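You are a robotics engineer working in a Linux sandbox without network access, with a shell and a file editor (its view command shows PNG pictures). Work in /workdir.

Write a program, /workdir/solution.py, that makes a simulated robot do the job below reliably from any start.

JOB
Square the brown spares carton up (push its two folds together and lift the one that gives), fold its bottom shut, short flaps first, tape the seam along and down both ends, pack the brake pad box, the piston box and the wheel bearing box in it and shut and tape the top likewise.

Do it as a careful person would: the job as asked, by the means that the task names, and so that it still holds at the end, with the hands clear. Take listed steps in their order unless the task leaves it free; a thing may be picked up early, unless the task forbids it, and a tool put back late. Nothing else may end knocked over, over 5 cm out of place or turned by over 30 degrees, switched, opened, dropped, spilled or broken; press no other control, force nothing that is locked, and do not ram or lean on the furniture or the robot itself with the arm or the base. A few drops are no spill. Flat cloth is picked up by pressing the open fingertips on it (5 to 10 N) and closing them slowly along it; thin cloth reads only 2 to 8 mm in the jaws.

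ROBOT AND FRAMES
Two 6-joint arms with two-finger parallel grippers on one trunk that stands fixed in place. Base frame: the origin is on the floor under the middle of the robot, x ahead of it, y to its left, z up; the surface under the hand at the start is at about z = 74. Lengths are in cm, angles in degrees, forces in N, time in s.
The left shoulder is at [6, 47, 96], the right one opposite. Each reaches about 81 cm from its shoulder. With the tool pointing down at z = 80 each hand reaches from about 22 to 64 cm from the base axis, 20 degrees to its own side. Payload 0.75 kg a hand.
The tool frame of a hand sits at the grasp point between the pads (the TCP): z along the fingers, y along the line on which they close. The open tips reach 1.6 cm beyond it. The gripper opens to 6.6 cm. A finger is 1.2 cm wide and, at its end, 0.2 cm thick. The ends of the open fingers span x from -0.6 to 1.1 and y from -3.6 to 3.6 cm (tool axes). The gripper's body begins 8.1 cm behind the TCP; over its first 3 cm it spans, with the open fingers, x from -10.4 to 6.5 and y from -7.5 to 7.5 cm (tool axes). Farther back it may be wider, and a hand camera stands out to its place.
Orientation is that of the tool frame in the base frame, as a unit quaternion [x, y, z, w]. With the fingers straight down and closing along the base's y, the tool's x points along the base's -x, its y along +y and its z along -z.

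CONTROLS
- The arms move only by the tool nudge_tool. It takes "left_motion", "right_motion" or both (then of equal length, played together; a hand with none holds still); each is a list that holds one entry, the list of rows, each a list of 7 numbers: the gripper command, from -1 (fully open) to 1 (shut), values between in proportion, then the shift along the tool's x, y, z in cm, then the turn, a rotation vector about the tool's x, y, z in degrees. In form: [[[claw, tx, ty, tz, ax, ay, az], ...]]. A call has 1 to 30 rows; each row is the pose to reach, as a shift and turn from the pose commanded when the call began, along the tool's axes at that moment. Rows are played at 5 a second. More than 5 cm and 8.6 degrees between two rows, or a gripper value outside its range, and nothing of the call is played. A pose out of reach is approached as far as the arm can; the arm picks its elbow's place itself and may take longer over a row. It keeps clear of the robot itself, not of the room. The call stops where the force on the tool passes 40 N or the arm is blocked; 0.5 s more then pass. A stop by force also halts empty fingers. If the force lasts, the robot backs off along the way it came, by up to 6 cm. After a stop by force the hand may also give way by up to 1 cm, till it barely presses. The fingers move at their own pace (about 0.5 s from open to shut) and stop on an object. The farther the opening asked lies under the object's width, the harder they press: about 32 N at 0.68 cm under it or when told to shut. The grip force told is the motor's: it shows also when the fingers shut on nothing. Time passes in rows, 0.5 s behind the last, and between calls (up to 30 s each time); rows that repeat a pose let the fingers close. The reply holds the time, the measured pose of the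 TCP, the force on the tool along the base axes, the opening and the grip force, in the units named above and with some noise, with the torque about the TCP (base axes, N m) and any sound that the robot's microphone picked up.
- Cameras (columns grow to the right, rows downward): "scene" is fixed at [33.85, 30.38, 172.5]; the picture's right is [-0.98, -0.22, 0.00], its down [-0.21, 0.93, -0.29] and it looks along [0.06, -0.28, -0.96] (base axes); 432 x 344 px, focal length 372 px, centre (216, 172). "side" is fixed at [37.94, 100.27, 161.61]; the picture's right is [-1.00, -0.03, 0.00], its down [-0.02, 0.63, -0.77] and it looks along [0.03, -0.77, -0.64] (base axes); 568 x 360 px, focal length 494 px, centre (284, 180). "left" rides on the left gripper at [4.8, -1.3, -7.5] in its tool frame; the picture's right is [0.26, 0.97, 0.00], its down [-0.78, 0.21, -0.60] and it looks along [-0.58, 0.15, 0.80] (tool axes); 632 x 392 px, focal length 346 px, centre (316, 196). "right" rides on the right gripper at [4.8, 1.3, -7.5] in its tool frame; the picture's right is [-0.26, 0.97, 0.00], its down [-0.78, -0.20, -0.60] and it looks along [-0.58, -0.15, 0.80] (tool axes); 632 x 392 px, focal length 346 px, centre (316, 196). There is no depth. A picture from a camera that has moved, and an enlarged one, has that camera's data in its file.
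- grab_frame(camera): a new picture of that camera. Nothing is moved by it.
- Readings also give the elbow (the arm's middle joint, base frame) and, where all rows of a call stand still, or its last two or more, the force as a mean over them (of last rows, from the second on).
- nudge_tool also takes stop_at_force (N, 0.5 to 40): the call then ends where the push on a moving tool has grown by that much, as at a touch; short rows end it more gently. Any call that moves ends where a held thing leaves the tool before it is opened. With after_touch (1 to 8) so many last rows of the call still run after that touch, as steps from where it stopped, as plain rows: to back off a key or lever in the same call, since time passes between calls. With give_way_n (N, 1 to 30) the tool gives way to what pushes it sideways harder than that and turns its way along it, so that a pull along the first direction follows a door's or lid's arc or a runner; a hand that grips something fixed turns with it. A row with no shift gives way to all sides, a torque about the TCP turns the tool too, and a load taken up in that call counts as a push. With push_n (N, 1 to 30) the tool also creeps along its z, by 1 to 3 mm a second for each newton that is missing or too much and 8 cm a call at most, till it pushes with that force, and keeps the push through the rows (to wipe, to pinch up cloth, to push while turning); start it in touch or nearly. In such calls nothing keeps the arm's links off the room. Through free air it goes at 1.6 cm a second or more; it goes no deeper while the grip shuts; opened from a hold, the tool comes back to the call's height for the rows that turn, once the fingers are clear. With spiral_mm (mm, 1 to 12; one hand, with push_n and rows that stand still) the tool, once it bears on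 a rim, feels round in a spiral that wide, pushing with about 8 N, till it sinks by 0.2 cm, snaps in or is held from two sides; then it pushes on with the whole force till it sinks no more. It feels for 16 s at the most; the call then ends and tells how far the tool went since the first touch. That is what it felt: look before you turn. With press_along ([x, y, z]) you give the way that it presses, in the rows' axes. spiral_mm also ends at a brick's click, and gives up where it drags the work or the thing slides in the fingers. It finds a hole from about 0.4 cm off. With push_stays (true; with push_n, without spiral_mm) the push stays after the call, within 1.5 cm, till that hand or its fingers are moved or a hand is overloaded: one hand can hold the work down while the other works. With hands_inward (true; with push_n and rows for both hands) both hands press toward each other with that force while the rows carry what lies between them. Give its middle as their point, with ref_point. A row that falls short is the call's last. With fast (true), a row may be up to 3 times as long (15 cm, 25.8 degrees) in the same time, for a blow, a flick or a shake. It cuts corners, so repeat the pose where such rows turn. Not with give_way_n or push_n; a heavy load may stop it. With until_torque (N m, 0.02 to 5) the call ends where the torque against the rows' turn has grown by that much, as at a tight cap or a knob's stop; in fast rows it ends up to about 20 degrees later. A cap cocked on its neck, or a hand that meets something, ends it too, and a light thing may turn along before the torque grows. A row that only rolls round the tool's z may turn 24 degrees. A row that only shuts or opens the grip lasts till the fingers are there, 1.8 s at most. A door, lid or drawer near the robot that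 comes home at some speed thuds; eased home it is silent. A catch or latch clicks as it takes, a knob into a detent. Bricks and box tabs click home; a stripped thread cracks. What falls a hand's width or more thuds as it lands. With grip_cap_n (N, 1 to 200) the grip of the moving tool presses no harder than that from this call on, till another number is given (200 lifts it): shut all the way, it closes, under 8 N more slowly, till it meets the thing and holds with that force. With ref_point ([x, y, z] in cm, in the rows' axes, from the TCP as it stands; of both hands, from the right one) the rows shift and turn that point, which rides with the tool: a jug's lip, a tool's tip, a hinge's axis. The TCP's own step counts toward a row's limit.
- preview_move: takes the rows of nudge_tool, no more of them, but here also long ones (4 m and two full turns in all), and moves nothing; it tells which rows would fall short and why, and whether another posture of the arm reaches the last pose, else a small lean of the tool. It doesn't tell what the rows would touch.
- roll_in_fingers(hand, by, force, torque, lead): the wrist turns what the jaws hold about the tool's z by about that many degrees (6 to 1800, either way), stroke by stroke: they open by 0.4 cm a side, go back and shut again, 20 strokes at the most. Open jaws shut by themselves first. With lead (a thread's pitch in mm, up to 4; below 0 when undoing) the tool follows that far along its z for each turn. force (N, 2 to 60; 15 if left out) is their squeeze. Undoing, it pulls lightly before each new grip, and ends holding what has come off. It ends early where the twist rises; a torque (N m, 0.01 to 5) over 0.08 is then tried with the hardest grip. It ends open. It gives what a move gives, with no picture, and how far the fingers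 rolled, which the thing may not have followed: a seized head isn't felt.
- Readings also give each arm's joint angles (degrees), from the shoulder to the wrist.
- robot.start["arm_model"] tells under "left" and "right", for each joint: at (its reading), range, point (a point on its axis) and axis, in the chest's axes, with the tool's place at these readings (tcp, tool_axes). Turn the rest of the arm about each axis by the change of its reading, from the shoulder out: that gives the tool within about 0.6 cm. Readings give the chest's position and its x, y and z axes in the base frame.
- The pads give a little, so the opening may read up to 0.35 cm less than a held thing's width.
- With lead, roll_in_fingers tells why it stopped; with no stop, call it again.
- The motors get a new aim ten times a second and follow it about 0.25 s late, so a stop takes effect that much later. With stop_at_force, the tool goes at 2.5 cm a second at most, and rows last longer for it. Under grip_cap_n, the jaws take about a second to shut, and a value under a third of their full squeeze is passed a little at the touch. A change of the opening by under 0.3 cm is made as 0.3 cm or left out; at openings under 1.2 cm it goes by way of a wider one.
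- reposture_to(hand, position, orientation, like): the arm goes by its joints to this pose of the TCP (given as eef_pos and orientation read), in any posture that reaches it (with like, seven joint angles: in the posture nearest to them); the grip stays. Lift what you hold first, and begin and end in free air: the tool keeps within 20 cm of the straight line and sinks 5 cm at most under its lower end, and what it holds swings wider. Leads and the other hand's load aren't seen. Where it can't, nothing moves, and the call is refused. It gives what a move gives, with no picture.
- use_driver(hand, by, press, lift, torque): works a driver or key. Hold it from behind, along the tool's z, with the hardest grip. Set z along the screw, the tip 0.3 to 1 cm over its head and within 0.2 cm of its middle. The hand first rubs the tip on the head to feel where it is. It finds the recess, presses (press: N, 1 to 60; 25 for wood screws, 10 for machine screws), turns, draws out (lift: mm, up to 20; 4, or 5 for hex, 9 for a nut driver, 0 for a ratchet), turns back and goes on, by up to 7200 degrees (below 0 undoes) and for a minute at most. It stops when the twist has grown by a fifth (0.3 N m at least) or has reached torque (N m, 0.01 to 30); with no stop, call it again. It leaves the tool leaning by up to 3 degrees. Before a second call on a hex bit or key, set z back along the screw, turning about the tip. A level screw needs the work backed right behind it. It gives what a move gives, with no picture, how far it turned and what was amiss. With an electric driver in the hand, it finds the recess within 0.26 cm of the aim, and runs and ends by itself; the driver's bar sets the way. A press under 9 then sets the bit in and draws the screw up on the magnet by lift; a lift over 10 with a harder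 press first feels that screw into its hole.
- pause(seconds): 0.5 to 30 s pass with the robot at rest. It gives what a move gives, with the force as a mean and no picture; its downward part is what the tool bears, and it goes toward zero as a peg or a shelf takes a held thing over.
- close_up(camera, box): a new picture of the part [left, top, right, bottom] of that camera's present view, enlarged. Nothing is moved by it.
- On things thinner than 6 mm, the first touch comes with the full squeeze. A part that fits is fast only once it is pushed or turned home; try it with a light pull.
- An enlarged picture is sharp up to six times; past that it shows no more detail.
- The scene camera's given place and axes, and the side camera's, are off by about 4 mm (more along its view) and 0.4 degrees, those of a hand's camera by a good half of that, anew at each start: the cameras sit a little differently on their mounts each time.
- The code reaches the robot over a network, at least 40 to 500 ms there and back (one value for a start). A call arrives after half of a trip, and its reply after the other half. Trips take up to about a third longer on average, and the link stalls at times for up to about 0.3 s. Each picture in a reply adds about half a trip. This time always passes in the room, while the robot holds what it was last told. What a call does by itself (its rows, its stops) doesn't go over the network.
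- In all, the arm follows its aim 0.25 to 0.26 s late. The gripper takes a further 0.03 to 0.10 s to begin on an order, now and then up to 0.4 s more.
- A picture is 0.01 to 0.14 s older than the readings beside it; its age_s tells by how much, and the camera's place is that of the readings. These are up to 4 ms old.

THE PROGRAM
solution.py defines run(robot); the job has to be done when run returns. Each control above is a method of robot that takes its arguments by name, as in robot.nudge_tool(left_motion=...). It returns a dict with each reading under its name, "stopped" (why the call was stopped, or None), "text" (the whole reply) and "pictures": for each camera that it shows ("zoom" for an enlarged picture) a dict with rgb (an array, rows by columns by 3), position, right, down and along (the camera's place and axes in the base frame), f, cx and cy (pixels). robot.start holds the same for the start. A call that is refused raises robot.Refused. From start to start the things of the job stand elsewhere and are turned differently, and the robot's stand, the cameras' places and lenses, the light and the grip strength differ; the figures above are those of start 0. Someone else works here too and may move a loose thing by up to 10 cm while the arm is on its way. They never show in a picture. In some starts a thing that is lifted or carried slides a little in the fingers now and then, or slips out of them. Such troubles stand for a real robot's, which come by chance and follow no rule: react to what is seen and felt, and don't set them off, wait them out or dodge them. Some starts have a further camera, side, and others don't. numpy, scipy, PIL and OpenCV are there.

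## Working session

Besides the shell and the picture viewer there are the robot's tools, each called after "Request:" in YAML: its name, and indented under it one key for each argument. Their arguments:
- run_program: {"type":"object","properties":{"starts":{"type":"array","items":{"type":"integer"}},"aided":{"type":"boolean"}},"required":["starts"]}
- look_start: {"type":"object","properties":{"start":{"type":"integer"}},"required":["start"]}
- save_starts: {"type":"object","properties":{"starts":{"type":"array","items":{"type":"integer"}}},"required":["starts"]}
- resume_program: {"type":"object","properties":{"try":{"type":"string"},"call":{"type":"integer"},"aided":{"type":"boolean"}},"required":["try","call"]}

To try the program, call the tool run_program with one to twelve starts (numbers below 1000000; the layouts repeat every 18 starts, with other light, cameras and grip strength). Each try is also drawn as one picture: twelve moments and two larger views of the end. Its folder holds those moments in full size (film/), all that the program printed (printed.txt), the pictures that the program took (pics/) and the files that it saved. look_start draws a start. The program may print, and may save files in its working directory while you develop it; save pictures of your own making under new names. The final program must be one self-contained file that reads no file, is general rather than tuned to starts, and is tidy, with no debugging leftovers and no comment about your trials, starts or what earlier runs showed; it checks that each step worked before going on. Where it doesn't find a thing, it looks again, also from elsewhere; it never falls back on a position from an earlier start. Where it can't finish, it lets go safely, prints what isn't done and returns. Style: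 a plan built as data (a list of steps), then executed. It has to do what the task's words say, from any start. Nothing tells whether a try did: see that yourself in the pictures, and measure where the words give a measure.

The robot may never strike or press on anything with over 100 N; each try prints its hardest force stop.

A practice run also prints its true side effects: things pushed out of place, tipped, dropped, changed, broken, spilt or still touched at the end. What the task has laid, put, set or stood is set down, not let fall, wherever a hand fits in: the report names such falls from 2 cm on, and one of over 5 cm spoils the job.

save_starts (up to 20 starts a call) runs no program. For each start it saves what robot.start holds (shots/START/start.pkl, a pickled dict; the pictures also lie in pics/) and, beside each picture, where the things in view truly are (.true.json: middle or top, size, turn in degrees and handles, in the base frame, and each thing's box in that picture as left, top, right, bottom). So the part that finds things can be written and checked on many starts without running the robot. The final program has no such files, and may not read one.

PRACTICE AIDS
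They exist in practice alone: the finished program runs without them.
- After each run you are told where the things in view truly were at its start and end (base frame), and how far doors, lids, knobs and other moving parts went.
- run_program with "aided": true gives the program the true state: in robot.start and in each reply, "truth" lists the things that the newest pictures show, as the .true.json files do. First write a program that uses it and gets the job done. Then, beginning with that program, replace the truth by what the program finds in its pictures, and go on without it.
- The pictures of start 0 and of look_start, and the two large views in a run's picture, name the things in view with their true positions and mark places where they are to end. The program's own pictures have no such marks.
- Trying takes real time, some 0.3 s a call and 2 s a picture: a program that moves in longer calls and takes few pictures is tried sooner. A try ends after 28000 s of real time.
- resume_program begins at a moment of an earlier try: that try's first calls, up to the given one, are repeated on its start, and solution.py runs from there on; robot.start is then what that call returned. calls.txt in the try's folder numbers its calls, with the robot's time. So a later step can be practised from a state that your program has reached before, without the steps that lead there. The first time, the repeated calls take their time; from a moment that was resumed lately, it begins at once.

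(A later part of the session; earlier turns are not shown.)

```bash
cd /workdir && cat src/a_geom.py src/b_arm.py
```

```text
import math
import re
from collections import namedtuple
from contextlib import suppress
from functools import cached_property, partial

import cv2
import numpy as np
from scipy.optimize import minimize
from scipy.sparse import coo_matrix
from scipy.sparse.csgraph import connected_components, dijkstra
from scipy.spatial.transform import Rotation

# --------------------------------------------------------------------------- geometry
X, Y, Z = np.eye(3)


class Trouble(Exception):
    """A step could not be done."""


class NoRoom(Trouble):
    """A planned move is out of reach or blocked; nothing has moved."""


def vec(*values):
    return np.array(values, float)


def unit(v):
    return np.asarray(v, float) / np.linalg.norm(v)


def cross(a, b):
    return np.array([a[1] * b[2] - a[2] * b[1], a[2] * b[0] - a[0] * b[2], a[0] * b[1] - a[1] * b[0]])


def sin(degrees):
    return math.sin(math.radians(degrees))


def cos(degrees):
    return math.cos(math.radians(degrees))


def heading(v):
    return math.degrees(math.atan2(v[1], v[0]))


def wrap(degrees, period=360):
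    return (degrees + period / 2) % period - period / 2


def turn(axis, degrees):
    return cv2.Rodrigues(unit(axis) * math.radians(degrees))[0]


def turn_by(vector):
    """Rotation matrix of a rotation vector in degrees."""
    return cv2.Rodrigues(np.radians(np.asarray(vector, float)))[0]


def turn_of(R):
    """Rotation vector, in degrees, of a rotation matrix."""
    return np.degrees(Rotation.from_matrix(R).as_rotvec())


def about_y(degrees):
    c, s = cos(degrees), sin(degrees)
    return np.array([[c, 0, s], [0, 1, 0], [-s, 0, c]])


def about_z(degrees):
    c, s = cos(degrees), sin(degrees)
    return np.array([[c, -s, 0], [s, c, 0], [0, 0, 1]])


def frame(z, x=None, y=None):
    """Axes with the given z, and with x or y as near as can be to the given one."""
    z = unit(z)
    if x is None:
        x = cross(y, z)
    x = unit(x - z * (x @ z))
    return np.column_stack([x, cross(z, x), z])


def leaning(toward, degrees):
    """Tool axes: fingers down, their tips ahead by that angle, the hand camera behind them."""
    toward = unit(toward)
    return frame(toward * sin(degrees) - Z * cos(degrees), x=-toward * cos(degrees) - Z * sin(degrees))


class Spot(namedtuple('Spot', 'middle along')):
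    """A place with a level direction."""

    @property
    def across(self):
        return cross(Z, self.along)

    @property
    def axes(self):
        return np.column_stack([self.along, self.across, Z])

    def at(self, along=0, across=0, up=0):
        return self.middle + self.axes @ (along, across, up)

    def holds(self, hulls):
        return [self.middle + hull @ self.axes.T for hull in hulls]

    def raised(self, up):
        return Spot(self.at(up=up), self.along)

    def toward(self, other, share):
        return Spot(self.middle + share * (other.middle - self.middle),
                    about_z(share * wrap(heading(other.along) - heading(self.along))) @ self.along)

    def near(self, other, distance, degrees):
        return (np.linalg.norm((self.middle - other.middle)[:2]) < distance
                and abs(wrap(heading(self.along) - heading(other.along))) < degrees)


def spot_at(x, y, direction, z):
    return Spot(vec(x, y, z), vec(cos(direction), sin(direction), 0))

# --------------------------------------------------------------------------- arms
HANDS = ('left', 'right')
SIDES = {'left': 1, 'right': -1}
OTHER = {'left': 'right', 'right': 'left'}
OPEN, SHUT = -1.0, 1.0
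TIP = vec(0.5, 0, 1.7)                      # middle of the shut fingertips, in tool axes
LIMITS = vec((-175, 175), (-104, 70), (20, 178), (-175, 175), (-105, 126), (-175, 175))
UPPER_ARM, FOREARM, WRIST = vec(6, 0, 30), 30.0, 20.0
SAG = vec(0, 0.16, 0.145, 0.7, 0.2, 0)      # degrees that each joint gives per N m of the arm's weight
GIVE = vec(0.9, 0.38, 0.29, 0.72, 0.45, 3)  # degrees that each joint gives per N m from outside
STICK = vec(0.16, 0.22, 0.43, 0.16, 0.22, 0.08)
STICK_PER_LOAD = vec(0, 0.085, 0, 0, 0, 0)

# A waypoint: the point `at` of the tool goes to p, with the tool's axes R, pressing there with `force`.
Way = namedtuple('Way', 'p R claw force at', defaults=(None, None, None, None))


class Arm:
    """Kinematics of one arm, and the commands that bring its soft joints to a true pose."""

    def __init__(self, name, shoulder):
        self.name, self.shoulder = name, shoulder
        self.side = SIDES[name]
        self.offset = np.zeros(6)           # true joint angles less the readings
        self.shift = np.zeros(3)            # true place of the shoulder less the given one
        self.mount = np.zeros(6)            # the hand camera's error on its mount: turn and shift
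        self.lean = np.zeros(6)             # the side from which each joint's friction was taken up
        self.trim = np.zeros(6)
        self.force = np.zeros(3)
        self.at = np.zeros(3)
        self.hold = None                    # what is held, and how
        self.load = None                    # the mass that the hand bears, and its middle in tool axes
        self.claw = OPEN
        self.read = self.aim = self.sent = None

    def links(self, q):
        """Joint axes, points on them, the TCP and the tool's axes."""
        s = -self.side
        waist = about_z(s * q[0])
        shoulder = self.shoulder + self.shift
        elbow = shoulder + waist @ about_y(q[1]) @ UPPER_ARM
        fore = waist @ about_y(q[1] + q[2])
        wrist = elbow + FOREARM * fore[:, 2]
        rolled = fore @ about_z(s * q[3])
        R = rolled @ about_y(q[4]) @ about_z(s * q[5])
        axes = np.array([s * Z, waist[:, 1], waist[:, 1], s * fore[:, 2], rolled[:, 1], s * R[:, 2]])
        points = np.array([shoulder, shoulder, elbow, wrist, wrist, wrist])
        return axes, points, wrist + WRIST * R[:, 2], R

    def pose_of(self, q):
        return self.links(q)[2:]

    def postures(self, p, R):
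        """The joint angles that reach a pose, whatever their limits."""
        s = -self.side
        w = p - WRIST * R[:, 2] - self.shoulder - self.shift
        a, d = np.linalg.norm(UPPER_ARM), np.linalg.norm(w)
        if not 5 < d < a + FOREARM - 0.01:
            return []
        crank = math.degrees(math.atan2(UPPER_ARM[0], UPPER_ARM[2]))
        bend = math.degrees(math.acos((d * d - a * a - FOREARM ** 2) / (2 * a * FOREARM)))
        rise = math.degrees(math.atan2(math.hypot(w[0], w[1]), w[2])
                            - math.acos((d * d + a * a - FOREARM ** 2) / (2 * a * d)))
        M = (about_z(heading(w)) @ about_y(rise + bend)).T @ R
        pitch = math.degrees(math.acos(min(1.0, max(-1.0, M[2, 2]))))
        return [vec(s * heading(w), rise - crank, bend + crank, s * heading(k * M[:, 2]), k * pitch,
                    s * heading((-k * M[2, 0], k * M[2, 1]))) for k in (1, -1)]

    def nearest(self, p, R, q):
        options = [q + wrap(other - q) for other in self.postures(p, R)]
        return min(options, key=lambda other: np.abs(other - q).sum()) if options else None

    def room(self, q):
        """Degrees left before the nearest joint limit."""
        q = q - self.offset
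        return min(np.min(q - LIMITS[:, 0]), np.min(LIMITS[:, 1] - q))

    @property
    def joints(self):
        return self.read + self.offset

    @property
    def pose(self):
        return self.pose_of(self.joints)

    def point(self, at):
        p, R = self.pose
        return p + R @ at

    def command_for(self, q, lean, force, at):
        """The pose to command so that the arm comes to rest at the true joint angles q."""
        axes, points, p, R = self.links(q)

        def torques(place, push):
            return np.einsum('ij,ij->i', axes, np.cross(place - points, push)) / 100

        elbow, wrist = points[2], points[3]
        weight = np.zeros(6)
        for joints, mass, middle in ((2, 0.8, 0.3 * self.shoulder + 0.7 * elbow), (3, 0.73, 0.4 * elbow + 0.6 * wrist),
                                     (5, 0.12, wrist + 4 * R[:, 2]), (6, 0.6, wrist + R @ vec(-1, 0, 9.5))):
            weight[:joints] += torques(middle, -9.81 * mass * Z)[:joints]
        outside = torques(p + R @ at, -force)
        if self.load:
            outside += torques(p + R @ self.load[1], -9.81 * self.load[0] * Z)
        stick = STICK + STICK_PER_LOAD * np.abs(weight + outside)
        p, R = self.pose_of(q - self.offset - SAG * weight - GIVE * outside + lean * stick + self.trim)
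        return p - self.shift, R


class Rig:
    """Both arms: turns waypoints into calls and keeps the books on what was commanded."""

    def __init__(self, robot):
        self.robot, self.heard = robot, ''
        self.arms = {hand: Arm(hand, vec(6, 47 * side, 96)) for hand, side in SIDES.items()}
        self.take(robot.start)
        for arm in self.arms.values():
            self.resync(arm)

    def take(self, reply):
        self.reply = reply
        self.heard += str(reply.get('heard') or '')
        for hand, arm in self.arms.items():
            angles = reply[hand + '_joint angles']
            rough = vec(*angles[:2], *angles[3:])
            p, R = self.read_pose(hand)
            exact = arm.nearest(p + arm.shift, R, rough)
            arm.read = exact if exact is not None and np.abs(exact - rough).max() < 0.6 else rough
        return reply

    def read_pose(self, hand):
        return vec(*self.reply[hand + '_eef_pos']), Rotation.from_quat(self.reply[hand + '_orientation']).as_matrix()

    def resync(self, arm):
        arm.sent, arm.aim = self.read_pose(arm.name), arm.joints
        arm.trim, arm.lean, arm.force = np.zeros(6), np.zeros(6), np.zeros(3)

    def width(self, hand):
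        return self.reply[hand + '_gripper_width']

    def rows_through(self, paths, speed, spin, begin=None):
        """For each hand the rows (joints, claw, force, at) through its waypoints; the hands keep in step."""
        rows = {hand: [] for hand in paths}
        now = {hand: (arm.aim if begin is None else begin, arm.claw, arm.force, arm.at)
               for hand, arm in self.arms.items() if hand in paths}
        for leg in range(max(map(len, paths.values()))):
            legs, count = {}, 1
            for hand, ways in paths.items():
                way = ways[leg] if leg < len(ways) else Way(None, force=now[hand][2], at=now[hand][3])
                at = np.zeros(3) if way.at is None else way.at
                p, R = self.arms[hand].pose_of(now[hand][0])
                start = p + R @ at
                shift = np.zeros(3) if way.p is None else way.p - start
                twist = np.zeros(3) if way.R is None else turn_of(way.R @ R.T)
                travel = np.linalg.norm(shift) + np.linalg.norm(at) * math.radians(np.linalg.norm(twist))
                count = max(count, math.ceil(travel / speed), math.ceil(np.linalg.norm(twist) / spin))
                legs[hand] = way, at, start, R, shift, twist
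            for hand, (way, at, start, R, shift, twist) in legs.items():
                arm, (q, claw, force, _) = self.arms[hand], now[hand]
                claw = claw if way.claw is None else way.claw
                goal = np.zeros(3) if way.force is None else way.force
                for k in np.arange(1, count + 1) / count:
                    axes = turn_by(k * twist) @ R
                    q = arm.nearest(start + k * shift - axes @ at, axes, q)
                    if q is None or arm.room(q) < 1.5:
                        raise NoRoom(f'the {hand} arm cannot reach {np.round(start + k * shift)}')
                    rows[hand].append((q, claw, force + k * (goal - force), at))
                now[hand] = rows[hand][-1]
        return rows

    def move(self, paths, speed=3.0, spin=6.0, hold=0, **options):
        """Moves the hands through their waypoints, in cm and degrees a row."""
        rows = self.rows_through(paths, speed, spin)
        self.play({hand: steps + steps[-1:] * hold for hand, steps in rows.items()}, **options)

    def glide(self, hand, goals, step=4.0):
        """Turns the joints evenly from goal to goal, which is safe where the wrist passes through straight."""
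        arm, rows = self.arms[hand], []
        q = arm.aim
        for goal in np.atleast_2d(goals):
            count = max(1, math.ceil(np.abs(goal - q).max() / step))
            rows += [(q + k / count * (goal - q), arm.claw, np.zeros(3), np.zeros(3)) for k in range(1, count + 1)]
            q = goal
        self.play({hand: rows})

    def play(self, rows, **options):
        poses = {}
        for hand, steps in rows.items():
            arm, poses[hand] = self.arms[hand], []
            for q, claw, force, at in steps:
                arm.lean = np.clip(arm.lean + (q - arm.aim) / 0.08, -1, 1)
                arm.aim, arm.claw, arm.force, arm.at = q, claw, force, at
                poses[hand].append((*arm.command_for(q, arm.lean, force, at), claw))
        self.send(poses, **options)

    def send(self, poses, **options):
        """Sends commanded poses, split where a step would be too long for one row."""
        steps, last = [], {hand: self.arms[hand].sent for hand in poses}
        for row in zip(*poses.values()):
            goal = dict(zip(poses, row))
            twist = {hand: turn_of(goal[hand][1] @ last[hand][1].T) for hand in goal}
            count = math.ceil(max(max(np.linalg.norm(goal[hand][0] - last[hand][0]) / 4.8,
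                                      np.linalg.norm(twist[hand]) / 8.3, 0.1) for hand in goal))
            for k in np.arange(1, count + 1) / count:
                steps.append({hand: (last[hand][0] + k * (p - last[hand][0]), turn_by(k * twist[hand]) @ last[hand][1], claw)
                              for hand, (p, _, claw) in goal.items()})
            last = goal
        for first in range(0, len(steps), 30):
            batch, motion = steps[first:first + 30], {}
            for hand in poses:
                p0, R0 = self.arms[hand].sent
                motion[hand + '_motion'] = [[[float(v) for v in (claw, *R0.T @ (p - p0), *turn_of(R0.T @ R))]
                                             for p, R, claw in (step[hand] for step in batch)]]
                self.arms[hand].sent = batch[-1][hand][:2]
            reply = self.take(self.robot.nudge_tool(**motion, **options))
            if 'thing left' in str(reply['stopped']) and not any(self.arms[hand].hold for hand in poses):
                return self.go_on(steps[first + int(re.search(r'row (\d+)', reply['text'])[1]) - 1:], options)
            if reply['stopped'] or 'out of reach' in reply['text']:
                for hand in HANDS if reply['stopped'] else poses:
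                    self.resync(self.arms[hand])
                raise Trouble(f"a move ended early: {reply['stopped'] or 'out of reach'}")

    def go_on(self, steps, options):
        """Takes up a move that was stopped because something that both fingers merely touched has left them."""
        poses = {hand: [step.get(hand, (*arm.sent, arm.claw)) for step in steps] for hand, arm in self.arms.items()}
        for hand, arm in self.arms.items():
            arm.sent = self.read_pose(hand)
        self.send(poses, **options)

    def settle(self, *hands, within=0.15, tries=3):
        """Trims the commands of hands in free air until they stand where they were sent."""
        for _ in range(tries):
            rows = {}
            for hand in hands:
                arm = self.arms[hand]
                p, R = arm.pose_of(arm.aim)
                if np.linalg.norm(p + R @ arm.at - arm.point(arm.at)) > within:
                    miss = arm.aim - arm.joints
                    onward = miss * arm.lean > 0
                    arm.trim = arm.trim + np.where(onward, 0.8, 0.5) * miss
                    arm.lean = np.where(np.abs(miss) > 0.1, np.sign(miss), arm.lean)
                    rows[hand] = [(arm.aim, arm.claw, arm.force, arm.at)]
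            if not rows:
                return
            self.play(rows)

    def swing(self, hand, q):
        """Takes an arm by its joints to the true joint angles q."""
        arm = self.arms[hand]
        arm.trim, arm.force, arm.at = np.zeros(6), np.zeros(3), np.zeros(3)
        arm.lean = np.clip((q - arm.aim) / 0.08, -1, 1)
        p, R = arm.command_for(q, arm.lean, arm.force, arm.at)
        like = [float(v) for v in (*q[:2], 0, *q[2:])]
        reply = self.take(self.robot.reposture_to(hand=hand, position=p.tolist(), like=like,
                                                  orientation=Rotation.from_matrix(R).as_quat().tolist()))
        arm.sent, arm.aim = (p, R), q
        if reply['stopped'] or np.abs(arm.joints - q).max() > 8:
            self.resync(arm)
            raise Trouble(f'the {hand} arm did not reach its posture')
```

```bash
cd /workdir && cat src/c_room.py src/g_things.py src/i_poses.py src/y_plan.py src/z_run.py
```

```text
# --------------------------------------------------------------------------- keeping clear
Block = namedtuple('Block', 'middle axes half')
CORNERS = vec(*[(x, y, z) for x in (-1, 1) for y in (-1, 1) for z in (-1, 1)])
HAND_BALLS = vec(*[(0, y, -8.4, 2.3) for y in (-5.6, -2.8, 0, 2.8, 5.6)], (5, -1.5, -8, 1.8), (5, 1.5, -8, 1.8),
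                 (-8.8, 0, -11.2, 3.2), (-5.5, 0, -11.5, 3), (0, 0, -12, 3.5), (0, 0, -16, 3.5), (0, 0, -20, 3.7))
FINGER_BALLS = vec((0.5, 0.1, 1.2, 0.55), (0.3, 0.4, -0.3, 1.0), (0.1, 0.9, -2.2, 1.6), (0, 1.3, -4.8, 2.4))
JOINT_COST = vec(1, 1, 0.8, 0.4, 0.5, 0.3)


def hulls_of(blocks, more=0):
    return [middle + CORNERS * (half + more) @ axes.T for middle, axes, half in blocks]


def claw_for(gap):
    return 1 - gap / 3.3


def balls_of(arm, q, claw):
    """Middles and radii of balls that cover the hand, what it holds and the forearm."""
    _, points, p, R = arm.links(q)
    finger = FINGER_BALLS + (0, 1.65 * (1 - claw), 0, 0)
    balls = np.vstack([finger, finger * (1, -1, 1, 1), HAND_BALLS, *([arm.hold.balls] if arm.hold else [])])
    fore = points[2] + np.linspace(0, 0.85, 6)[:, None] * (points[3] - points[2])
    return np.vstack([p + balls[:, :3] @ R.T, fore]), np.r_[balls[:, 3], [3.6] * 6]


def between(these, those):
    """The gap between two sets of balls."""
    return (np.linalg.norm(these[0][:, None] - those[0], axis=2) - these[1][:, None] - those[1]).min()


class Mover(Rig):
    """Moves the arms round the things in the room."""

    def __init__(self, robot):
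        super().__init__(robot)
        self.blocks = {'table': [Block(vec(50, 0, 44), np.eye(3), vec(80, 150, 30))],
                       'platform': [Block(vec(-3, 0, 63), np.eye(3), vec(22, 90, 20.5))]}
        self.dice = np.random.default_rng(0)

    def gauge(self, hand, skip=(), claw=None):
        """A function that tells how far an arm, at given joint angles, is from everything else."""
        arm, other = self.arms[hand], self.arms[OTHER[hand]]
        middle, axes, half = map(np.array, zip(*[block for name, blocks in self.blocks.items() if name not in skip
                                                 for block in blocks]))
        others = balls_of(other, other.aim, other.claw)

        def clearance(q):
            points, radii = balls_of(arm, q, arm.claw if claw is None else claw)
            out = np.abs((points - middle[:, None]) @ axes) - half[:, None]
            gap = (np.linalg.norm(np.maximum(out, 0), axis=2) + np.minimum(out.max(2), 0) - radii).min()
            return gap if other.name in skip else min(gap, between((points, radii), others) - 1)
        return clearance

    def route(self, hand, goal, margin=2.0):
        """Joint angles to pass on a free way to the goal."""
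        arm, clearance = self.arms[hand], self.gauge(hand)
        ends = [(q, clearance(q)) for q in (arm.aim, goal)]

        def free(q):
            need = min(margin, *(gap - 0.15 + 0.08 * np.abs((q - end) * JOINT_COST).max() for end, gap in ends))
            return clearance(q) > need

        def free_between(a, b):
            count = math.ceil(np.abs((b - a) * JOINT_COST).max() / 1.2) + 1
            return all(free(a + k / count * (b - a)) for k in self.dice.permutation(count))

        nodes = [arm.aim, goal]
        for q in (arm.aim, goal):
            p, R = arm.pose_of(q)
            for back, up in ((0, 5), (0, 12), (0, 22), (5, 0), (5, 10)):
                near = arm.nearest(p - back * R[:, 2] + up * Z, R, q)
                if near is not None and arm.room(near) > 3 and free(near):
                    nodes.append(near)
        blocked, known = set(), set()
        for spread in (15, 25, 35, 50):
            for share in self.dice.random(60):
                q = arm.aim + share * (goal - arm.aim) + spread * self.dice.normal(size=6) - vec(0, 15, 0, 0, 0, 0)
                if arm.room(q) > 5 and arm.links(q)[1][3, 0] > 14 and free(q):
                    nodes.append(q)
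            cost = 8 + np.linalg.norm((np.array(nodes)[:, None] - nodes) * JOINT_COST, axis=2)
            while True:
                for a, b in blocked:
                    cost[a, b] = cost[b, a] = 0
                before, path = dijkstra(cost, indices=0, return_predecessors=True)[1], [1]
                while path[-1] > 0:
                    path.append(before[path[-1]])
                if path[-1] < 0:
                    break
                for a, b in zip(path, path[1:]):
                    if (a, b) not in known:
                        (known if free_between(nodes[a], nodes[b]) else blocked).add((a, b))
                    if (a, b) in blocked:
                        break
                else:
                    return [nodes[k] for k in path[-2::-1]]
        raise NoRoom(f'no free way for the {hand} arm')

    def travel(self, hand, goal, claw=None):
        """Takes an arm through free air to the given joint angles."""
        arm = self.arms[hand]
        arm.claw = arm.claw if claw is None else claw
        for _ in range(3):
            self.glide(hand, self.route(hand, goal), 3.0 if arm.hold else 5.0)
            if np.abs(arm.joints - goal).max() < 8:
                return
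            self.resync(arm)
        raise Trouble(f'the {hand} arm did not reach its posture')

    def posture_for(self, hand, ways, skip=(), room=0):
        """The joint angles at the first waypoint from which the arm gets best through all of them."""
        arm, first, options = self.arms[hand], ways[0], []
        clearance = self.gauge(hand, (*skip, *HANDS), first.claw)
        for q in arm.postures(first.p - (0 if first.at is None else first.R @ first.at), first.R):
            try:
                path = np.array([q] + [row[0] for row in self.rows_through({hand: ways}, 2, 6, q)[hand]])
            except NoRoom:
                continue
            left, jump = min(map(arm.room, path)), np.abs(np.diff(path, axis=0)).max()
            if left > room and jump < 25 and min(map(clearance, path)) > -0.5:
                options.append((np.abs((q - arm.aim) * JOINT_COST).sum() + 30 * (max(0, 12 - left) + max(0, jump - 12)), q))
        if not options:
            raise NoRoom(f'the {hand} arm has no room at {np.round(first.p)}')
        return min(options, key=lambda option: option[0])[1]

    def get_ready(self, paths, *skip):
        """Takes each hand to its first waypoint, in a posture that suits the rest."""
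        goals = {hand: self.posture_for(hand, ways, skip) for hand, ways in paths.items()}
        self.make_way(*next(iter(goals.items())))
        for hand, ways in paths.items():
            self.travel(hand, goals[hand], ways[0].claw)
        self.settle(*paths)

    def make_way(self, hand, goal):
        """Draws the other hand back if it is idle and near the given joint angles of this one."""
        arm, other = self.arms[hand], self.arms[OTHER[hand]]
        if not other.force.any() and between(balls_of(arm, goal, OPEN), balls_of(other, other.aim, other.claw)) < 8:
            self.stand_back(other.name)

    def stand_back(self, hand):
        self.travel(hand, self.posture_for(hand, [Way(vec(32, 30 * SIDES[hand], 104), leaning(X, 15))]))

# --------------------------------------------------------------------------- the things of the job
CARTON, GUN, BRAKE, PISTON, BEARING = 'carton', 'tape gun', 'brake pad box', 'piston box', 'wheel bearing box'
BOXES = {BRAKE: ('red', (9, 5, 3)), PISTON: ('blue', (7.5, 5.4, 5.2)), BEARING: ('yellow', (8, 4.6, 2.8))}
LYING, BOTTOM_UP, UPRIGHT = 'lying', 'bottom up', 'upright'
MIDDLES = {BOTTOM_UP: 12.55, UPRIGHT: 5.35}         # height of the middle of the standing carton's walls
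FLAPS = {'open': (0, 0, 0), 'shorts in': (65, 0, 0), 'front in': (84, 28, 0), 'folded': (84, 28, 28), 'pressed': (87, 51, 51),
         'shut': (90, 90, 90)}
FLAT, SQUARE = 2, 68                                # the angle between the walls: of the flat carton, and the least that will do

# The gun lies on its side plate. Its axes run from the handle to the roller, to the side of the roll, and up.
GUN_MASS, GUN_MIDDLE, ROLLER = 0.4, vec(11, 1.5, 2.9), vec(23.75, -3.55, 2.9)
HANDLE = [CORNERS * (6.5, 1, 1.6) + (0.5, 0, 2.9), CORNERS * (0.75, 1, 0.85) + (6.25, 0, 1.15)]
PLATE = vec(*[(u, v, w) for u, v in ((5.5, -1.3), (5.5, 4), (20, 4), (22, -2.7)) for w in (0, 0.3)])
ROLL = [vec(*[(u, v, w) for u, v in outline for w in (0.5, 5.3)]) for outline in
        ([(13 + 5 * cos(a), 2.95 + 5 * sin(a)) for a in range(0, 360, 15)], [(16.6, 6.4), (23, -4.2)])]

Form = namedtuple('Form', 'stance state')           # of the carton; the state is the walls' angle, or that of the upper flaps


def carton_shape(wall=90, upper=FLAPS['open'], lower=FLAPS['open']):
    """Walls and flaps of the standing carton, about its middle. Flap angles: short flaps, front flap, back flap."""
    slant = 7.5 * vec(cos(wall), sin(wall), 0)
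    folds = [-10.5 * X - slant, 10.5 * X - slant, 10.5 * X + slant, -10.5 * X + slant]
    panels = []
    for k, (which, half) in enumerate(((1, 5.05), (0, 4.7), (2, 5.05), (0, 4.7))):
        start, end = folds[k], folds[(k + 1) % 4]
        along = unit(end - start)
        out = cross(along, Z)
        panels.append([fold + up * half * Z + face * out for fold in (start, end) for up in (-1, 1) for face in (0, 0.35)])
        for up, angle in ((1, upper[which]), (-1, lower[which])):
            flap, normal = up * Z * cos(angle) - out * sin(angle), up * Z * sin(angle) + out * cos(angle)
            panels.append([edge + 0.17 * out + up * half * Z + reach * flap + face * normal
                           for edge in (start + 0.1 * along, end - 0.1 * along) for reach in (0, 7.5) for face in (-0.17, 0.17)])
    return np.array(panels)


def carton_forms():
    forms = {Form(LYING, wall): carton_shape(wall)[..., [0, 2, 1]] + (0.35 + 7.5 * sin(wall)) * Z
             for wall in (FLAT, 12, 22, 32, 44, 56, 68, 80, 90)}
    for state, angles in FLAPS.items():
        forms[Form(BOTTOM_UP, state)] = carton_shape(upper=angles) + MIDDLES[BOTTOM_UP] * Z
        forms[Form(UPRIGHT, state)] = carton_shape(upper=angles, lower=FLAPS['shut']) + MIDDLES[UPRIGHT] * Z
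    return forms


def box_forms(size):
    """A box on its bottom, its side or its end, by its length, width and height."""
    length, width, height = size
    sizes = [size, (width, height, length)] + [(length, height, width)] * (width - height > 0.5)
    return {size: [(CORNERS + Z) * size / 2] for size in sizes}


def balls_in(name, form):
    """Balls that fill a thing that can be held, in its own axes."""
    if name in BOXES:
        length, width, height = form
        return vec(*[(u * length, 0, height / 2, math.hypot(width, height) / 2) for u in (-0.3, 0, 0.3)])
    return vec(*[(u, 0, 2.9, 1.9) for u in (-4.5, -1.5, 1.5, 4.5)], (8, 0, 1.4, 2.6), (17, -1, 1.4, 2.6), (20, -2, 1.4, 2.2),
               *[(13 + 2.6 * cos(a), 2.95 + 2.6 * sin(a), 2.9, 3.2) for a in range(0, 360, 60)],
               *[(23, -3, w, 1.7) for w in (1.3, 2.9, 4.5)])


class Thing:
    """Something of the job: its colours, the shapes of its forms, and how it was last seen."""

    def __init__(self, name, colours, forms, directions):
        self.name, self.colours, self.forms, self.directions = name, colours, forms, directions
        self.spot, self.form = None, next(iter(forms))
        self.fresh = False                  # whether it was left alone since it was seen

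    @property
    def shape(self):
        return self.forms[self.form]


class Hold(namedtuple('Hold', 'thing origin axes')):
    """How a thing sits in the fingers: its own origin and axes in the tool's."""

    def points(self, own):
        return self.origin + own @ self.axes.T

    def moved(self, x, z, swing):
        return Hold(self.thing, vec(x, 0, z) + about_y(swing) @ self.origin, about_y(swing) @ self.axes)

    @property
    def pivot(self):
        """The angle by which the thing hangs from the fingers."""
        return heading((-self.axes[0, 0], self.axes[2, 0]))

    @cached_property
    def balls(self):
        own = balls_in(self.thing.name, self.thing.form)
        return np.c_[self.points(own[:, :3]), own[:, 3]]


def blocks_round(spot, hulls):
    return [Block(spot.at(*(hull.max(0) + hull.min(0)) / 2), spot.axes, np.ptp(hull, axis=0) / 2) for hull in hulls]

# --------------------------------------------------------------------------- poses of the hands at the work
LEAD = vec(0, 0, 1.7)                       # the front corner of leaning fingertips
PAD = vec(0.8, 0, 1.7)                      # where leaning fingertips bear on something level
GRIP, NOSE = vec(1.6, 0, 2.9), vec(24.75, 0, 0)     # where the fingers take the gun, and the edge on which it tilts
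PIVOT = 105                                 # the gun's angle in the fingers at work


def on_flat(spot, lift=0, push=0):
    """The open fingertips on the middle of the flat carton."""
    return Way(spot.at(up=0.7 + lift), leaning(spot.across, 0), OPEN, -push * Z, TIP)


def at_folds(front, wall, push=0, gap=0, lift=0):
    """Shut fingertips in the two folds of the lying carton, whose walls stand at that angle to its lower long wall."""
    lean, under = np.interp(wall, [20, 90], [24, 40]), np.interp(wall, [FLAT, 12, 60, 90], [-0.1, -0.35, -0.35, 0])
    return {'left': Way(front.at(-10.6 - 0.2 * sin(wall) - gap, 0, sin(lean) - 0.2 + lift), leaning(front.along, lean),
                        SHUT, push * front.along - min(push, 1.5) * Z, LEAD),
            'right': Way(front.at(10.6 + 15 * cos(wall) + gap, 0, 15 * sin(wall) + under + lift), leaning(-front.along, 30),
                         SHUT, -push * front.along, LEAD)}


def past_square(hinge, angle, push=1.5):
    """The left fingertips lift the long wall about its hinge while the right ones pin the short wall upright."""
    wall = hinge.along * cos(angle) - Z * sin(angle)
    return {'left': Way(hinge.at(up=0.45) - 21.3 * wall, leaning(hinge.along, 54), SHUT, push * wall, LEAD),
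            'right': Way(hinge.at(up=15.15), leaning(-hinge.along, 30), SHUT, -7 * Z, LEAD)}


def between_hands(spot, height, roll=0, gap=0, push=0, lean=86):
    """Both hands with spread fingertips on the carton's short walls, rolled about its length."""
    return {hand: Way(spot.at(-side * (10.9 + gap), 0, height), turn(-spot.along, roll) @ leaning(side * spot.along, lean),
                      claw_for(3.3), side * push * spot.along, TIP) for hand, side in SIDES.items()}


def astride(body, flap, angle, reach, lift=0, push=0, roll=0, gap=6.6):
    """Both open hands astride the ends of a long flap (-1 front, 1 back), the inner fingertip on the short flap."""
    ways = {}
    for hand, side in SIDES.items():
        inward = side * body.along
        normal, outward = Z * sin(angle) - inward * cos(angle), inward * sin(angle) + Z * cos(angle)
        R = leaning(inward, 55)
        outer = flap * np.sign(R[:, 1] @ body.across)
        ways[hand] = Way(body.at(-side * 10.67, flap * 2.48, 4.7) + reach * outward + (0.3 + lift) * normal,
                         R @ about_z(outer * roll), claw_for(gap), -push * normal, vec(0.6, -outer * (gap / 2 + 0.1), 1.7))
    return ways


def on_long_flap(body, flap, along, reach, angle, lift=0, push=0):
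    """A point on the outside of a long flap, and a push there."""
    inward = -flap * body.across
    normal, outward = Z * sin(angle) - inward * cos(angle), inward * sin(angle) + Z * cos(angle)
    return body.at(along, flap * 7.68, 5.05) + reach * outward + (0.25 + lift) * normal, -push * normal


def holding(body, along=0.3, across=1.3, lift=0, push=15):
    """The shut left fingers, camera up, lying across the seam from the front."""
    skew, lean = (np.interp(across, [-6.2, -1], ends) for ends in ([32, 18], [42, 63]))
    R = leaning(body.along * sin(skew) + body.across * cos(skew), lean) @ about_z(180)
    return Way(body.at(along, across, 5.3 + lift), R, SHUT, -push * Z, LEAD)


def on_gun(spot, grip, tilt, lean, lift=0):
    """The hand at that point of the gun while the gun stands on its nose, tilted up by that angle."""
    return Way(spot.at(*NOSE + about_y(tilt) @ (grip - NOSE) + lift * Z), leaning(spot.along, lean))


def with_roller(hold, body, along, up, slant, push=(0, 0), across=0):
    """The gun's roller at a place measured from the seam's middle, the handle ahead by the slant; allows for the grip's give."""
    force = push[0] * body.along + push[1] * Z
    u, v = -Z * cos(slant) - body.along * sin(slant), Z * sin(slant) - body.along * cos(slant)
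    R = np.column_stack([u, v, cross(u, v)]) @ hold.axes.T
    roller, middle = hold.points(ROLLER), hold.points(GUN_MIDDLE)
    moment = (cross(R @ roller, -force) + cross(R @ middle, -9.81 * GUN_MASS * Z)) @ cross(u, v) / 100
    give = turn(hold.axes[:, 2], np.sign(moment) * np.interp(abs(moment), [0, 0.5, 0.9, 1.3, 2.5], [0, 1.8, 5.5, 7, 8]))
    return Way(body.at(along, across, 5.25 + up), R @ give.T, SHUT, force, give @ roller)


def on_box(spot, lean, ahead, height, tilt=0):
    """Ways to a box along the open fingers, and up with it. A tilt to the side reaches farther."""
    R, p = turn(spot.along, tilt) @ leaning(spot.along, lean), spot.at(ahead, 0, height + 2 * abs(sin(tilt)))
    return [Way(p - 7 * R[:, 2], R, OPEN), Way(p, R), Way(p + 6 * Z, R)]

# --------------------------------------------------------------------------- the plan
Step = namedtuple('Step', 'words action')
PLAN = [Step('calibrate the arms', Job.calibrate),
        Step('find the things', Job.survey),
        Step('square the carton up', Job.square),
        Step('stand it bottom up', Job.stand_up),
        Step('fold its bottom shut', Job.fold),
        Step('tape its bottom', Job.tape),
        Step('turn it over', Job.turn_over),
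        *[Step(f'pack the {name}', partial(Job.pack, name=name)) for name in BOXES],
        Step('fold its top shut', Job.fold),
        Step('tape its top', Job.tape),
        Step('take the hands away', Job.withdraw)]
TRIES = 4


def carry_out(job, step):
    """Tells whether the step worked; after a trouble the hands let go safely and try anew."""
    for _ in range(TRIES):
        try:
            step.action(job)
            return True
        except (Trouble, job.robot.Refused) as trouble:
            print(f'Trouble at "{step.words}": {trouble}')
            with suppress(Trouble, job.robot.Refused):
                job.recover()
    return False


def run(robot):
    job = Job(robot)
    for number, step in enumerate(PLAN):
        if not carry_out(job, step):
            with suppress(Trouble, robot.Refused):
                job.withdraw()
            print('Not done:', '; '.join(step.words for step in PLAN[number:]))
            return
    print('The job is done.')
```

```bash
cd /workdir && cat src/e_fit.py src/f_look.py src/h_find.py
```

```text
# --------------------------------------------------------------------------- fitting shapes to pictures
# Hue, its tolerance, and the least strength of colour with which a pixel counts.
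COLOURS = {'card': (3, 11, 0.07), 'tape': (1, 10, 0.2), 'red': (-26, 13, 0.06), 'yellow': (21, 8, 0.1), 'blue': (186, 22, 0.07)}
PLAY = cv2.getStructuringElement(cv2.MORPH_ELLIPSE, (35, 35))   # how far an outline may be off, in pixels


def cover(view, hulls):
    """The pixels that the convex hulls cover."""
    mask = np.zeros(view.rgb.shape[:2], np.uint8)
    for hull in hulls:
        points = np.clip(view.pixels(hull), -2000, 2000)
        cv2.fillConvexPoly(mask, cv2.convexHull(np.int32(np.round(16 * points))), 1, shift=4)
    return mask


def likeness(view, colours):
    """For each pixel from 1, has one of the colours, over 0, cannot tell, to -1, has not."""
    hue, strength, light = view.tints
    score = np.full(hue.shape, -1, np.float32)
    for colour in colours:
        middle, spread, least = COLOURS[colour]
        fits = np.abs(wrap(hue - middle)) < spread + 0.3 / (strength + 0.01)
        level = np.maximum(least, 0.45 * cv2.dilate(np.float32(strength * fits * (light > 0.2)), np.ones((5, 5))))
        score = np.maximum(score, np.where(fits, np.clip((strength / level - 1) * 2.5, -1, 1), -1))
    return np.float32(score * np.clip((light - 0.1) / 0.1, 0, 1))


def filled(score):
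    """The scores with each patch of colour filled out to its convex outline, over print and labels."""
    joined = cv2.morphologyEx(np.uint8(score > 0.5), cv2.MORPH_OPEN, np.ones((2, 2)))
    for outline in cv2.findContours(cv2.dilate(joined, np.ones((3, 3))), cv2.RETR_EXTERNAL, cv2.CHAIN_APPROX_SIMPLE)[0]:
        inside = cv2.fillConvexPoly(np.zeros_like(joined), cv2.convexHull(outline), 1)
        score[cv2.erode(inside, np.ones((5, 5))) > 0] = 1
    return score


def patches(score):
    """The middles of the largest patches of a colour."""
    _, _, stats, middles = cv2.connectedComponentsWithStats(np.uint8(score > 0.5))
    return [middles[k] for k in 1 + np.argsort(-stats[1:, cv2.CC_STAT_AREA])[:3] if stats[k, cv2.CC_STAT_AREA] > 200]


def merit(scores, masks):
    return sum(cv2.sumElems(cv2.copyTo(score, mask))[0] for score, mask in zip(scores, masks))


class Fit:
    """The values with which the masks of a shape, one for each picture of scores, cover its colour best."""

    def __init__(self, scores, masks, guess, steps):
        self.scores, self.masks, self.values = scores, masks, vec(*guess)
        for size in (4, 1, 0.3):
            simplex = self.values + size * np.vstack([np.zeros(len(steps)), np.diag(steps)])
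            self.values = minimize(lambda values: -self.merit(values), self.values, method='Nelder-Mead',
                                   options={'initial_simplex': simplex, 'xatol': 0.1 * size, 'fatol': 1e9, 'maxfev': 250}).x
        self.best = self.merit(self.values)

    def merit(self, values):
        return merit(self.scores, self.masks(*values))

    @cached_property
    def misfit(self):
        """The share of the pixels near the outline that speak against it."""
        wrong = told = 1.0
        for score, mask in zip(self.scores, self.masks(*self.values)):
            inside = cv2.morphologyEx(mask, cv2.MORPH_CLOSE, np.ones((5, 5)))
            near, far = (cv2.morphologyEx(inside, cv2.MORPH_GRADIENT, np.ones((n, n))) > 0 for n in (5, 17))
            agreed = (score * (2.0 * inside - 1))[far & ~near]
            wrong, told = wrong - agreed[agreed < 0].sum(), told + np.abs(agreed).sum()
        return wrong / told

    def firmness(self, changes):
        """The least number of pixels that speak against changing any one value by that much."""
        return min(self.best - self.merit(self.values + way * change) for change in np.diag(changes) for way in (-1, 1))

# --------------------------------------------------------------------------- looking
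LEVEL = 74.0                                # the table top
FINGER_HULLS = vec([(x, y, z) for z, xs, ys in ((1.8, (-0.1, 1.2), (-0.1, 0.4)), (-4.6, (-2.9, 2.6), (0.3, 2.3))) for x in xs for y in ys],
                   [(x, y, z) for z in (-4.4, -6.6) for x in (-2.9, 2.55) for y in (-0.2, 3)])
# Camera places, for the left hand, and turns about the line of sight from which the arms are calibrated.
SIGHTINGS = ([(26, 14, 112, 0), (36, 26, 104, 35), (36, 12, 122, -30)],
             [(20, 12, 97, 100), (42, 14, 110, -110), (24, 32, 120, 150), (28, 20, 104, -150)],
             [(30, 10, 104, -70), (22, 24, 108, 70), (40, 22, 118, 130), (28, 12, 120, -140)])


def board_through(points, dice):
    """The block round the leaning board on which most of the points lie."""
    points, best = points[(points[:, 2] > LEVEL + 2) & (np.linalg.norm(points - (60, 0, LEVEL), axis=1) < 70)], []
    for a, b, c in points[dice.integers(len(points), size=(400, 3))]:
        normal = cross(b - a, c - a)
        if 0.2 < abs(normal[2]) / (np.linalg.norm(normal) + 1e-9) < 0.8:
            best = max(best, points[np.abs((points - a) @ unit(normal)) < 0.5], key=len)
    if len(best) < 40:
        raise Trouble('the leaflet was not seen')
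    best = best[np.linalg.norm(best - np.median(best, axis=0), axis=1) < 25]
    axes = frame(np.linalg.svd(best - best.mean(0), full_matrices=False)[2][2], y=Z)
    low, high = (best @ axes).min(0), (best @ axes).max(0)
    return Block(axes @ (low + high) / 2, axes, (high - low) / 2 * (1, 1, 0) + (3, 3, 0.4))


class Looker(Mover):
    """Takes pictures with the hand cameras, and calibrates the arms by them."""

    def __init__(self, robot):
        super().__init__(robot)
        self.lens = {hand: View(arm, robot.start['pictures'][hand]).on_hand for hand, arm in self.arms.items()}
        self.blocks['unknown'] = [Block(vec(50, 0, 77), np.eye(3), vec(32, 90, 6))]
        self.blocks['leaflet'] = [Block(vec(78, 0, 88), turn(Y, 25), vec(16, 90, 20))]

    def snap(self, hand):
        """A picture, with masks for what the robot hides and for what lies behind the work."""
        view = View(self.arms[hand], self.robot.grab_frame(camera=hand)['pictures'][hand])
        p, R = view.tool
        fingers = FINGER_HULLS + self.width(hand) / 2 * Y
        other = self.arms[OTHER[hand]]
        balls = [(middle, radius) for middle, radius in zip(*balls_of(other, other.joints, other.claw))
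                 if (middle - view.place) @ view.axes[:, 2] > radius]
        view.hidden = cover(view, [p + hull * (1, side, 1) @ R.T for hull in fingers for side in (1, -1)]
                            + [middle + CORNERS * (radius, radius, 0) @ view.axes.T for middle, radius in balls])
        rows, columns = np.indices(view.hidden.shape)
        ground = view.on_level(np.c_[columns.ravel(), rows.ravel()], LEVEL).reshape(*rows.shape, 3)
        view.backdrop = cover(view, hulls_of(self.blocks['leaflet'])) | (np.abs(ground[..., :2] - (45, 0)) > (35, 85)).any(-1)
        return view

    def viewpoint(self, hand, place, target, spin=0):
        """The camera at that place, with the target in the part of the picture that the fingers leave free."""
        sight = unit(target - place)
        down = turn(sight, spin) @ (unit((target - self.arms[hand].shoulder) * (1, 1, 0)) + Z)
        at, axes = self.lens[hand]
        return Way(place, frame(sight, y=down) @ (axes @ turn(X, 12)).T, OPEN, at=at)

    def views_from(self, hand, viewpoints):
        """A picture from the first of the viewpoints that the hand, if idle, can get to, as a list of one or none."""
        for way in [] if self.arms[hand].hold or self.arms[hand].force.any() else viewpoints:
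            with suppress(NoRoom):
                goal = self.posture_for(hand, [way], room=10)
                if self.gauge(hand, claw=OPEN)(goal) > 2.5:
                    self.travel(hand, goal, OPEN)
                    self.glide(hand, goal)
                    return [self.snap(hand)]
        return []

    def views_over(self, hand, target, height=42, back=13, swing=0):
        """A picture from above the target, from the side of the hand's shoulder."""
        toward = about_z(swing) @ unit((self.arms[hand].shoulder - target) * (1, 1, 0))
        return self.views_from(hand, (self.viewpoint(hand, target + (back + more) * toward + (height - less) * Z, target, spin)
                                      for more, less in ((0, 0), (6, 2), (12, 4), (20, 6), (-6, 0), (28, 8))
                                      for spin in (0, 50, -50, 180)))

    def calibrate(self):
        """Finds the errors of both arms' readings from many pictures of the leaflet, and where that stands."""
        for hand, arm in self.arms.items():
            for lift in (4, 8, 2):
                with suppress(self.robot.Refused):
                    self.swing(hand, arm.aim - vec(0, lift, 0, 0, 0, 0))
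                    break
        target, views = vec(70, -10, 86), []
        for sightings in SIGHTINGS:
            for hand, side in SIDES.items():
                for x, y, z, spin in sightings:
                    views += self.views_from(hand, (self.viewpoint(hand, vec(x - out, (y + out) * side, z), target, spin + more)
                                                    for out in (0, 4, 8) for more in (0, 25, -25)))
            bundle = Bundle(views)
            commanded = [arm.aim - arm.offset for arm in self.arms.values()]
            miss = bundle.adjust(list(self.arms.values()))
            for arm, q in zip(self.arms.values(), commanded):
                arm.aim = q + arm.offset
            target = np.median(bundle.points, axis=0)
            useful = [view.arm.name for view, count in zip(views, np.bincount(bundle.view)) if count > 60]
            if miss < 0.15 and min(map(useful.count, HANDS)) >= 6:
                self.blocks['leaflet'] = [board_through(bundle.points, self.dice)]
                return
        raise Trouble('the arms could not be calibrated')

# --------------------------------------------------------------------------- finding things
# Places on the table to look at, in two rounds.
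SURVEY = ([('right', 44, -52), ('left', 42, -2), ('left', 50, 16), ('left', 42, 34), ('right', 42, -16)],
          [('right', 56, -32), ('right', 34, -64), ('left', 32, 14), ('left', 56, 36), ('right', 54, 0)])
GRID = np.stack([*np.mgrid[10:80, -70:75], np.full((70, 145), LEVEL)], axis=-1)


class Watcher(Looker):
    """Finds the things of the job by fitting their shapes to pictures of the hand cameras."""

    def __init__(self, robot):
        super().__init__(robot)
        things = [Thing(CARTON, ['card'], carton_forms(), range(-160, -10, 20)),
                  Thing(GUN, ['red', 'tape'], {LYING: HANDLE + ROLL}, range(-180, 180, 20)),
                  *[Thing(name, [colour], box_forms(size), range(0, 180, 30)) for name, (colour, size) in BOXES.items()]]
        self.things = {thing.name: thing for thing in things}
        self.carton, self.gun = things[:2]
        self.bare = np.zeros(GRID.shape[:2], bool)

    def put(self, thing, spot, form=None):
        thing.spot, thing.form = spot, form or thing.form
        self.blocks[thing.name] = blocks_round(spot, thing.shape)

    def scores(self, thing, views, expected=(), colours=None):
        """How each pixel speaks for the thing. What may hide it does not speak against it, and what may
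        share its colour speaks for it only where it is expected."""
        others = [hull for name in self.things if name != thing.name for hull in hulls_of(self.blocks.get(name, []), 0.3)]
        scores = []
        for view in views:
            score, beside = likeness(view, colours or thing.colours), cover(view, others)
            score[(score < 0) & (view.hidden | beside > 0) | (view.hidden > 0) & (view.tints[2] < 0.28)] = 0
            score[(score > 0) & (view.backdrop | beside > cv2.dilate(cover(view, expected), PLAY))] = 0
            scores.append(filled(score) if thing.name in BOXES else score)
        return scores

    def match(self, thing, views, forms):
        """Tries the forms where the thing was, and then wherever its colour shows. Tells whether one fits."""
        scores = self.scores(thing, views)

        def masks(form, x, y, direction):
            return [cover(view, spot_at(x, y, direction, LEVEL).holds(thing.forms[form])) for view in views]

        def guesses():
            if thing.spot:
                yield *thing.spot.middle[:2], heading(thing.spot.along)
            middle = LEVEL + np.vstack(thing.forms[forms[0]])[:, 2].mean()
            yield from sorted(((*view.on_level(patch[None], middle)[0, :2], direction) for view, score in zip(views, scores)
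                               for patch in patches(score) for direction in thing.directions),
                              key=lambda guess: -merit(scores, masks(forms[0], *guess)))[:4]

        for guess in guesses():
            fits = {form: Fit(scores, partial(masks, form), guess, (1, 1, 4)) for form in forms}
            form = max(fits, key=lambda form: fits[form].best)
            if self.convinces(thing, form, fits):
                self.put(thing, spot_at(*fits[form].values, LEVEL), form)
                thing.fresh = True
                return True
        return False

    def convinces(self, thing, form, fits):
        return fits[form].misfit < 0.12 and fits[form].firmness((0.6, 0.6, 4)) > 10

    def survey(self, things=None):
        """Looks the table over till the things are found."""
        missing, views = list(things or self.things.values()), []
        for places in SURVEY:
            for hand, x, y in places:
                views += self.views_over(hand, vec(x, y, LEVEL))
            missing = [thing for thing in missing if not self.match(thing, views, self.forms_of(thing))]
            self.map_table(views)
            if not missing:
                self.blocks.pop('unknown', None)
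                return views
        raise Trouble(f'the {missing[0].name} was not found')

    def forms_of(self, thing):
        """The forms that a thing may have by now, the expected one first."""
        forms = list(thing.forms)
        if thing is self.carton:
            known = thing.spot is None or thing.form.state == 'shut'
            forms = [thing.form] if known else [form for form in forms if form.stance == thing.form.stance and form.state != 'shut']
        return sorted(forms, key=lambda form: form != thing.form)

    def locate(self, thing):
        """Looks at a thing from above, and elsewhere if it is not there. Returns the views."""
        hands = HANDS if thing is self.carton else ['left' if thing.spot.middle[1] > 0 else 'right']
        for swing, height in ((0, 40), (-35, 46)):
            target = thing.spot.at(*np.vstack(thing.shape).mean(0))
            views = [view for hand in hands for view in self.views_over(hand, target, height, 15, swing * SIDES[hand])]
            if views and self.match(thing, views, self.forms_of(thing)):
                return views
        return self.survey([thing])

    def see(self, thing):
        if not thing.fresh:
            self.locate(thing)

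    def confirm(self, thing, *hands):
        """Checks, from where the hands stand, that a thing has not been moved."""
        views = [self.snap(hand) for hand in hands]
        scores = self.scores(thing, views, thing.spot.holds(thing.shape))

        def counts(form):
            wrong = seen = 0
            for view, score in zip(views, scores):
                inside = cover(view, thing.spot.holds(thing.forms[form]))
                wrong += (score[cv2.erode(inside, PLAY) > 0] < -0.5).sum() + (score[cv2.dilate(inside, PLAY) == 0] > 0.5).sum()
                seen += (np.abs(score[inside > 0]) > 0.5).sum()
            return wrong, seen

        thing.fresh = False
        self.judge(thing, *min(map(counts, self.forms_of(thing))))

    def judge(self, thing, wrong, seen):
        if wrong > 0.05 * seen + 100:
            raise Trouble(f'the {thing.name} is not where it was seen')

    def see_hold(self, hand):
        """Finds how the held thing sits now: it may have slid and swung between the pads."""
        arm, view = self.arms[hand], self.snap(hand)
        hold, (p, R) = arm.hold, view.tool
        if self.width(hand) < 1:
            raise Trouble(f'the {hold.thing.name} has slipped from the fingers')

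        def placed(hulls, x=0, z=0, swing=0, give=0):
            return [p + hold.moved(x, z, swing).points(hull) @ (R @ turn(X, give)).T for hull in hulls]

        def whole(*values):
            return [cover(view, placed(hold.thing.shape, *values))]

        def handle_and_roll(*values):
            plate, handle, roll = (cover(view, placed(hulls, *values)) for hulls in ([PLATE], HANDLE, ROLL))
            return [np.uint8(handle > plate), np.uint8(roll > plate | handle)]

        if hold.thing is self.gun:
            red = np.minimum(likeness(view, ['red']), np.clip((view.tints[2] - 0.2) * 20, -1, 1))
            red[len(red) * 2 // 3:] = 0     # the butt of the handle lies in the hand's shadow
            scores, masks = [red, *self.scores(self.gun, [view], placed(ROLL), ['tape'])], handle_and_roll
        else:
            scores, masks = self.scores(hold.thing, [view], placed(hold.thing.shape)), whole
        fit = max((Fit(scores, masks, (0, 0, swing, 0), (0.3, 0.3, 3, 1)) for swing in (0, -9, 9)), key=lambda fit: fit.best)
        self.last_fit = fit
        if fit.misfit > 0.2:
            raise Trouble(f'the {hold.thing.name} could not be made out in the fingers')
        arm.hold = hold.moved(*fit.values[:3])
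        return fit.values[:3]

    def map_table(self, views):
        """Notes where the table top shows, or has a thing of the job on it."""
        for view in views:
            _, strength, light = view.tints
            plain = (strength < 0.06) & (light > 0.8) & (view.hidden == 0) & (view.backdrop == 0)
            plain = np.uint8(plain) | cover(view, [hull for name in self.things for hull in hulls_of(self.blocks.get(name, []), 1)])
            self.bare |= cv2.remap(plain, np.float32(view.pixels(GRID)), None, cv2.INTER_NEAREST) > 0

    def table_round(self, points):
        """How far the table is known to reach beyond all of these points."""
        patch = cv2.connectedComponents(cv2.morphologyEx(np.uint8(self.bare), cv2.MORPH_CLOSE, np.ones((3, 3))))[1]
        table = np.pad(np.uint8(patch == np.bincount(patch[patch > 0]).argmax()), 1)
        cells = np.clip(np.rint(points - GRID[0, 0])[:, :2].astype(int) + 1, 0, np.array(table.shape) - 1)
        return cv2.distanceTransform(table, cv2.DIST_L2, 5)[tuple(cells.T)].min()
```

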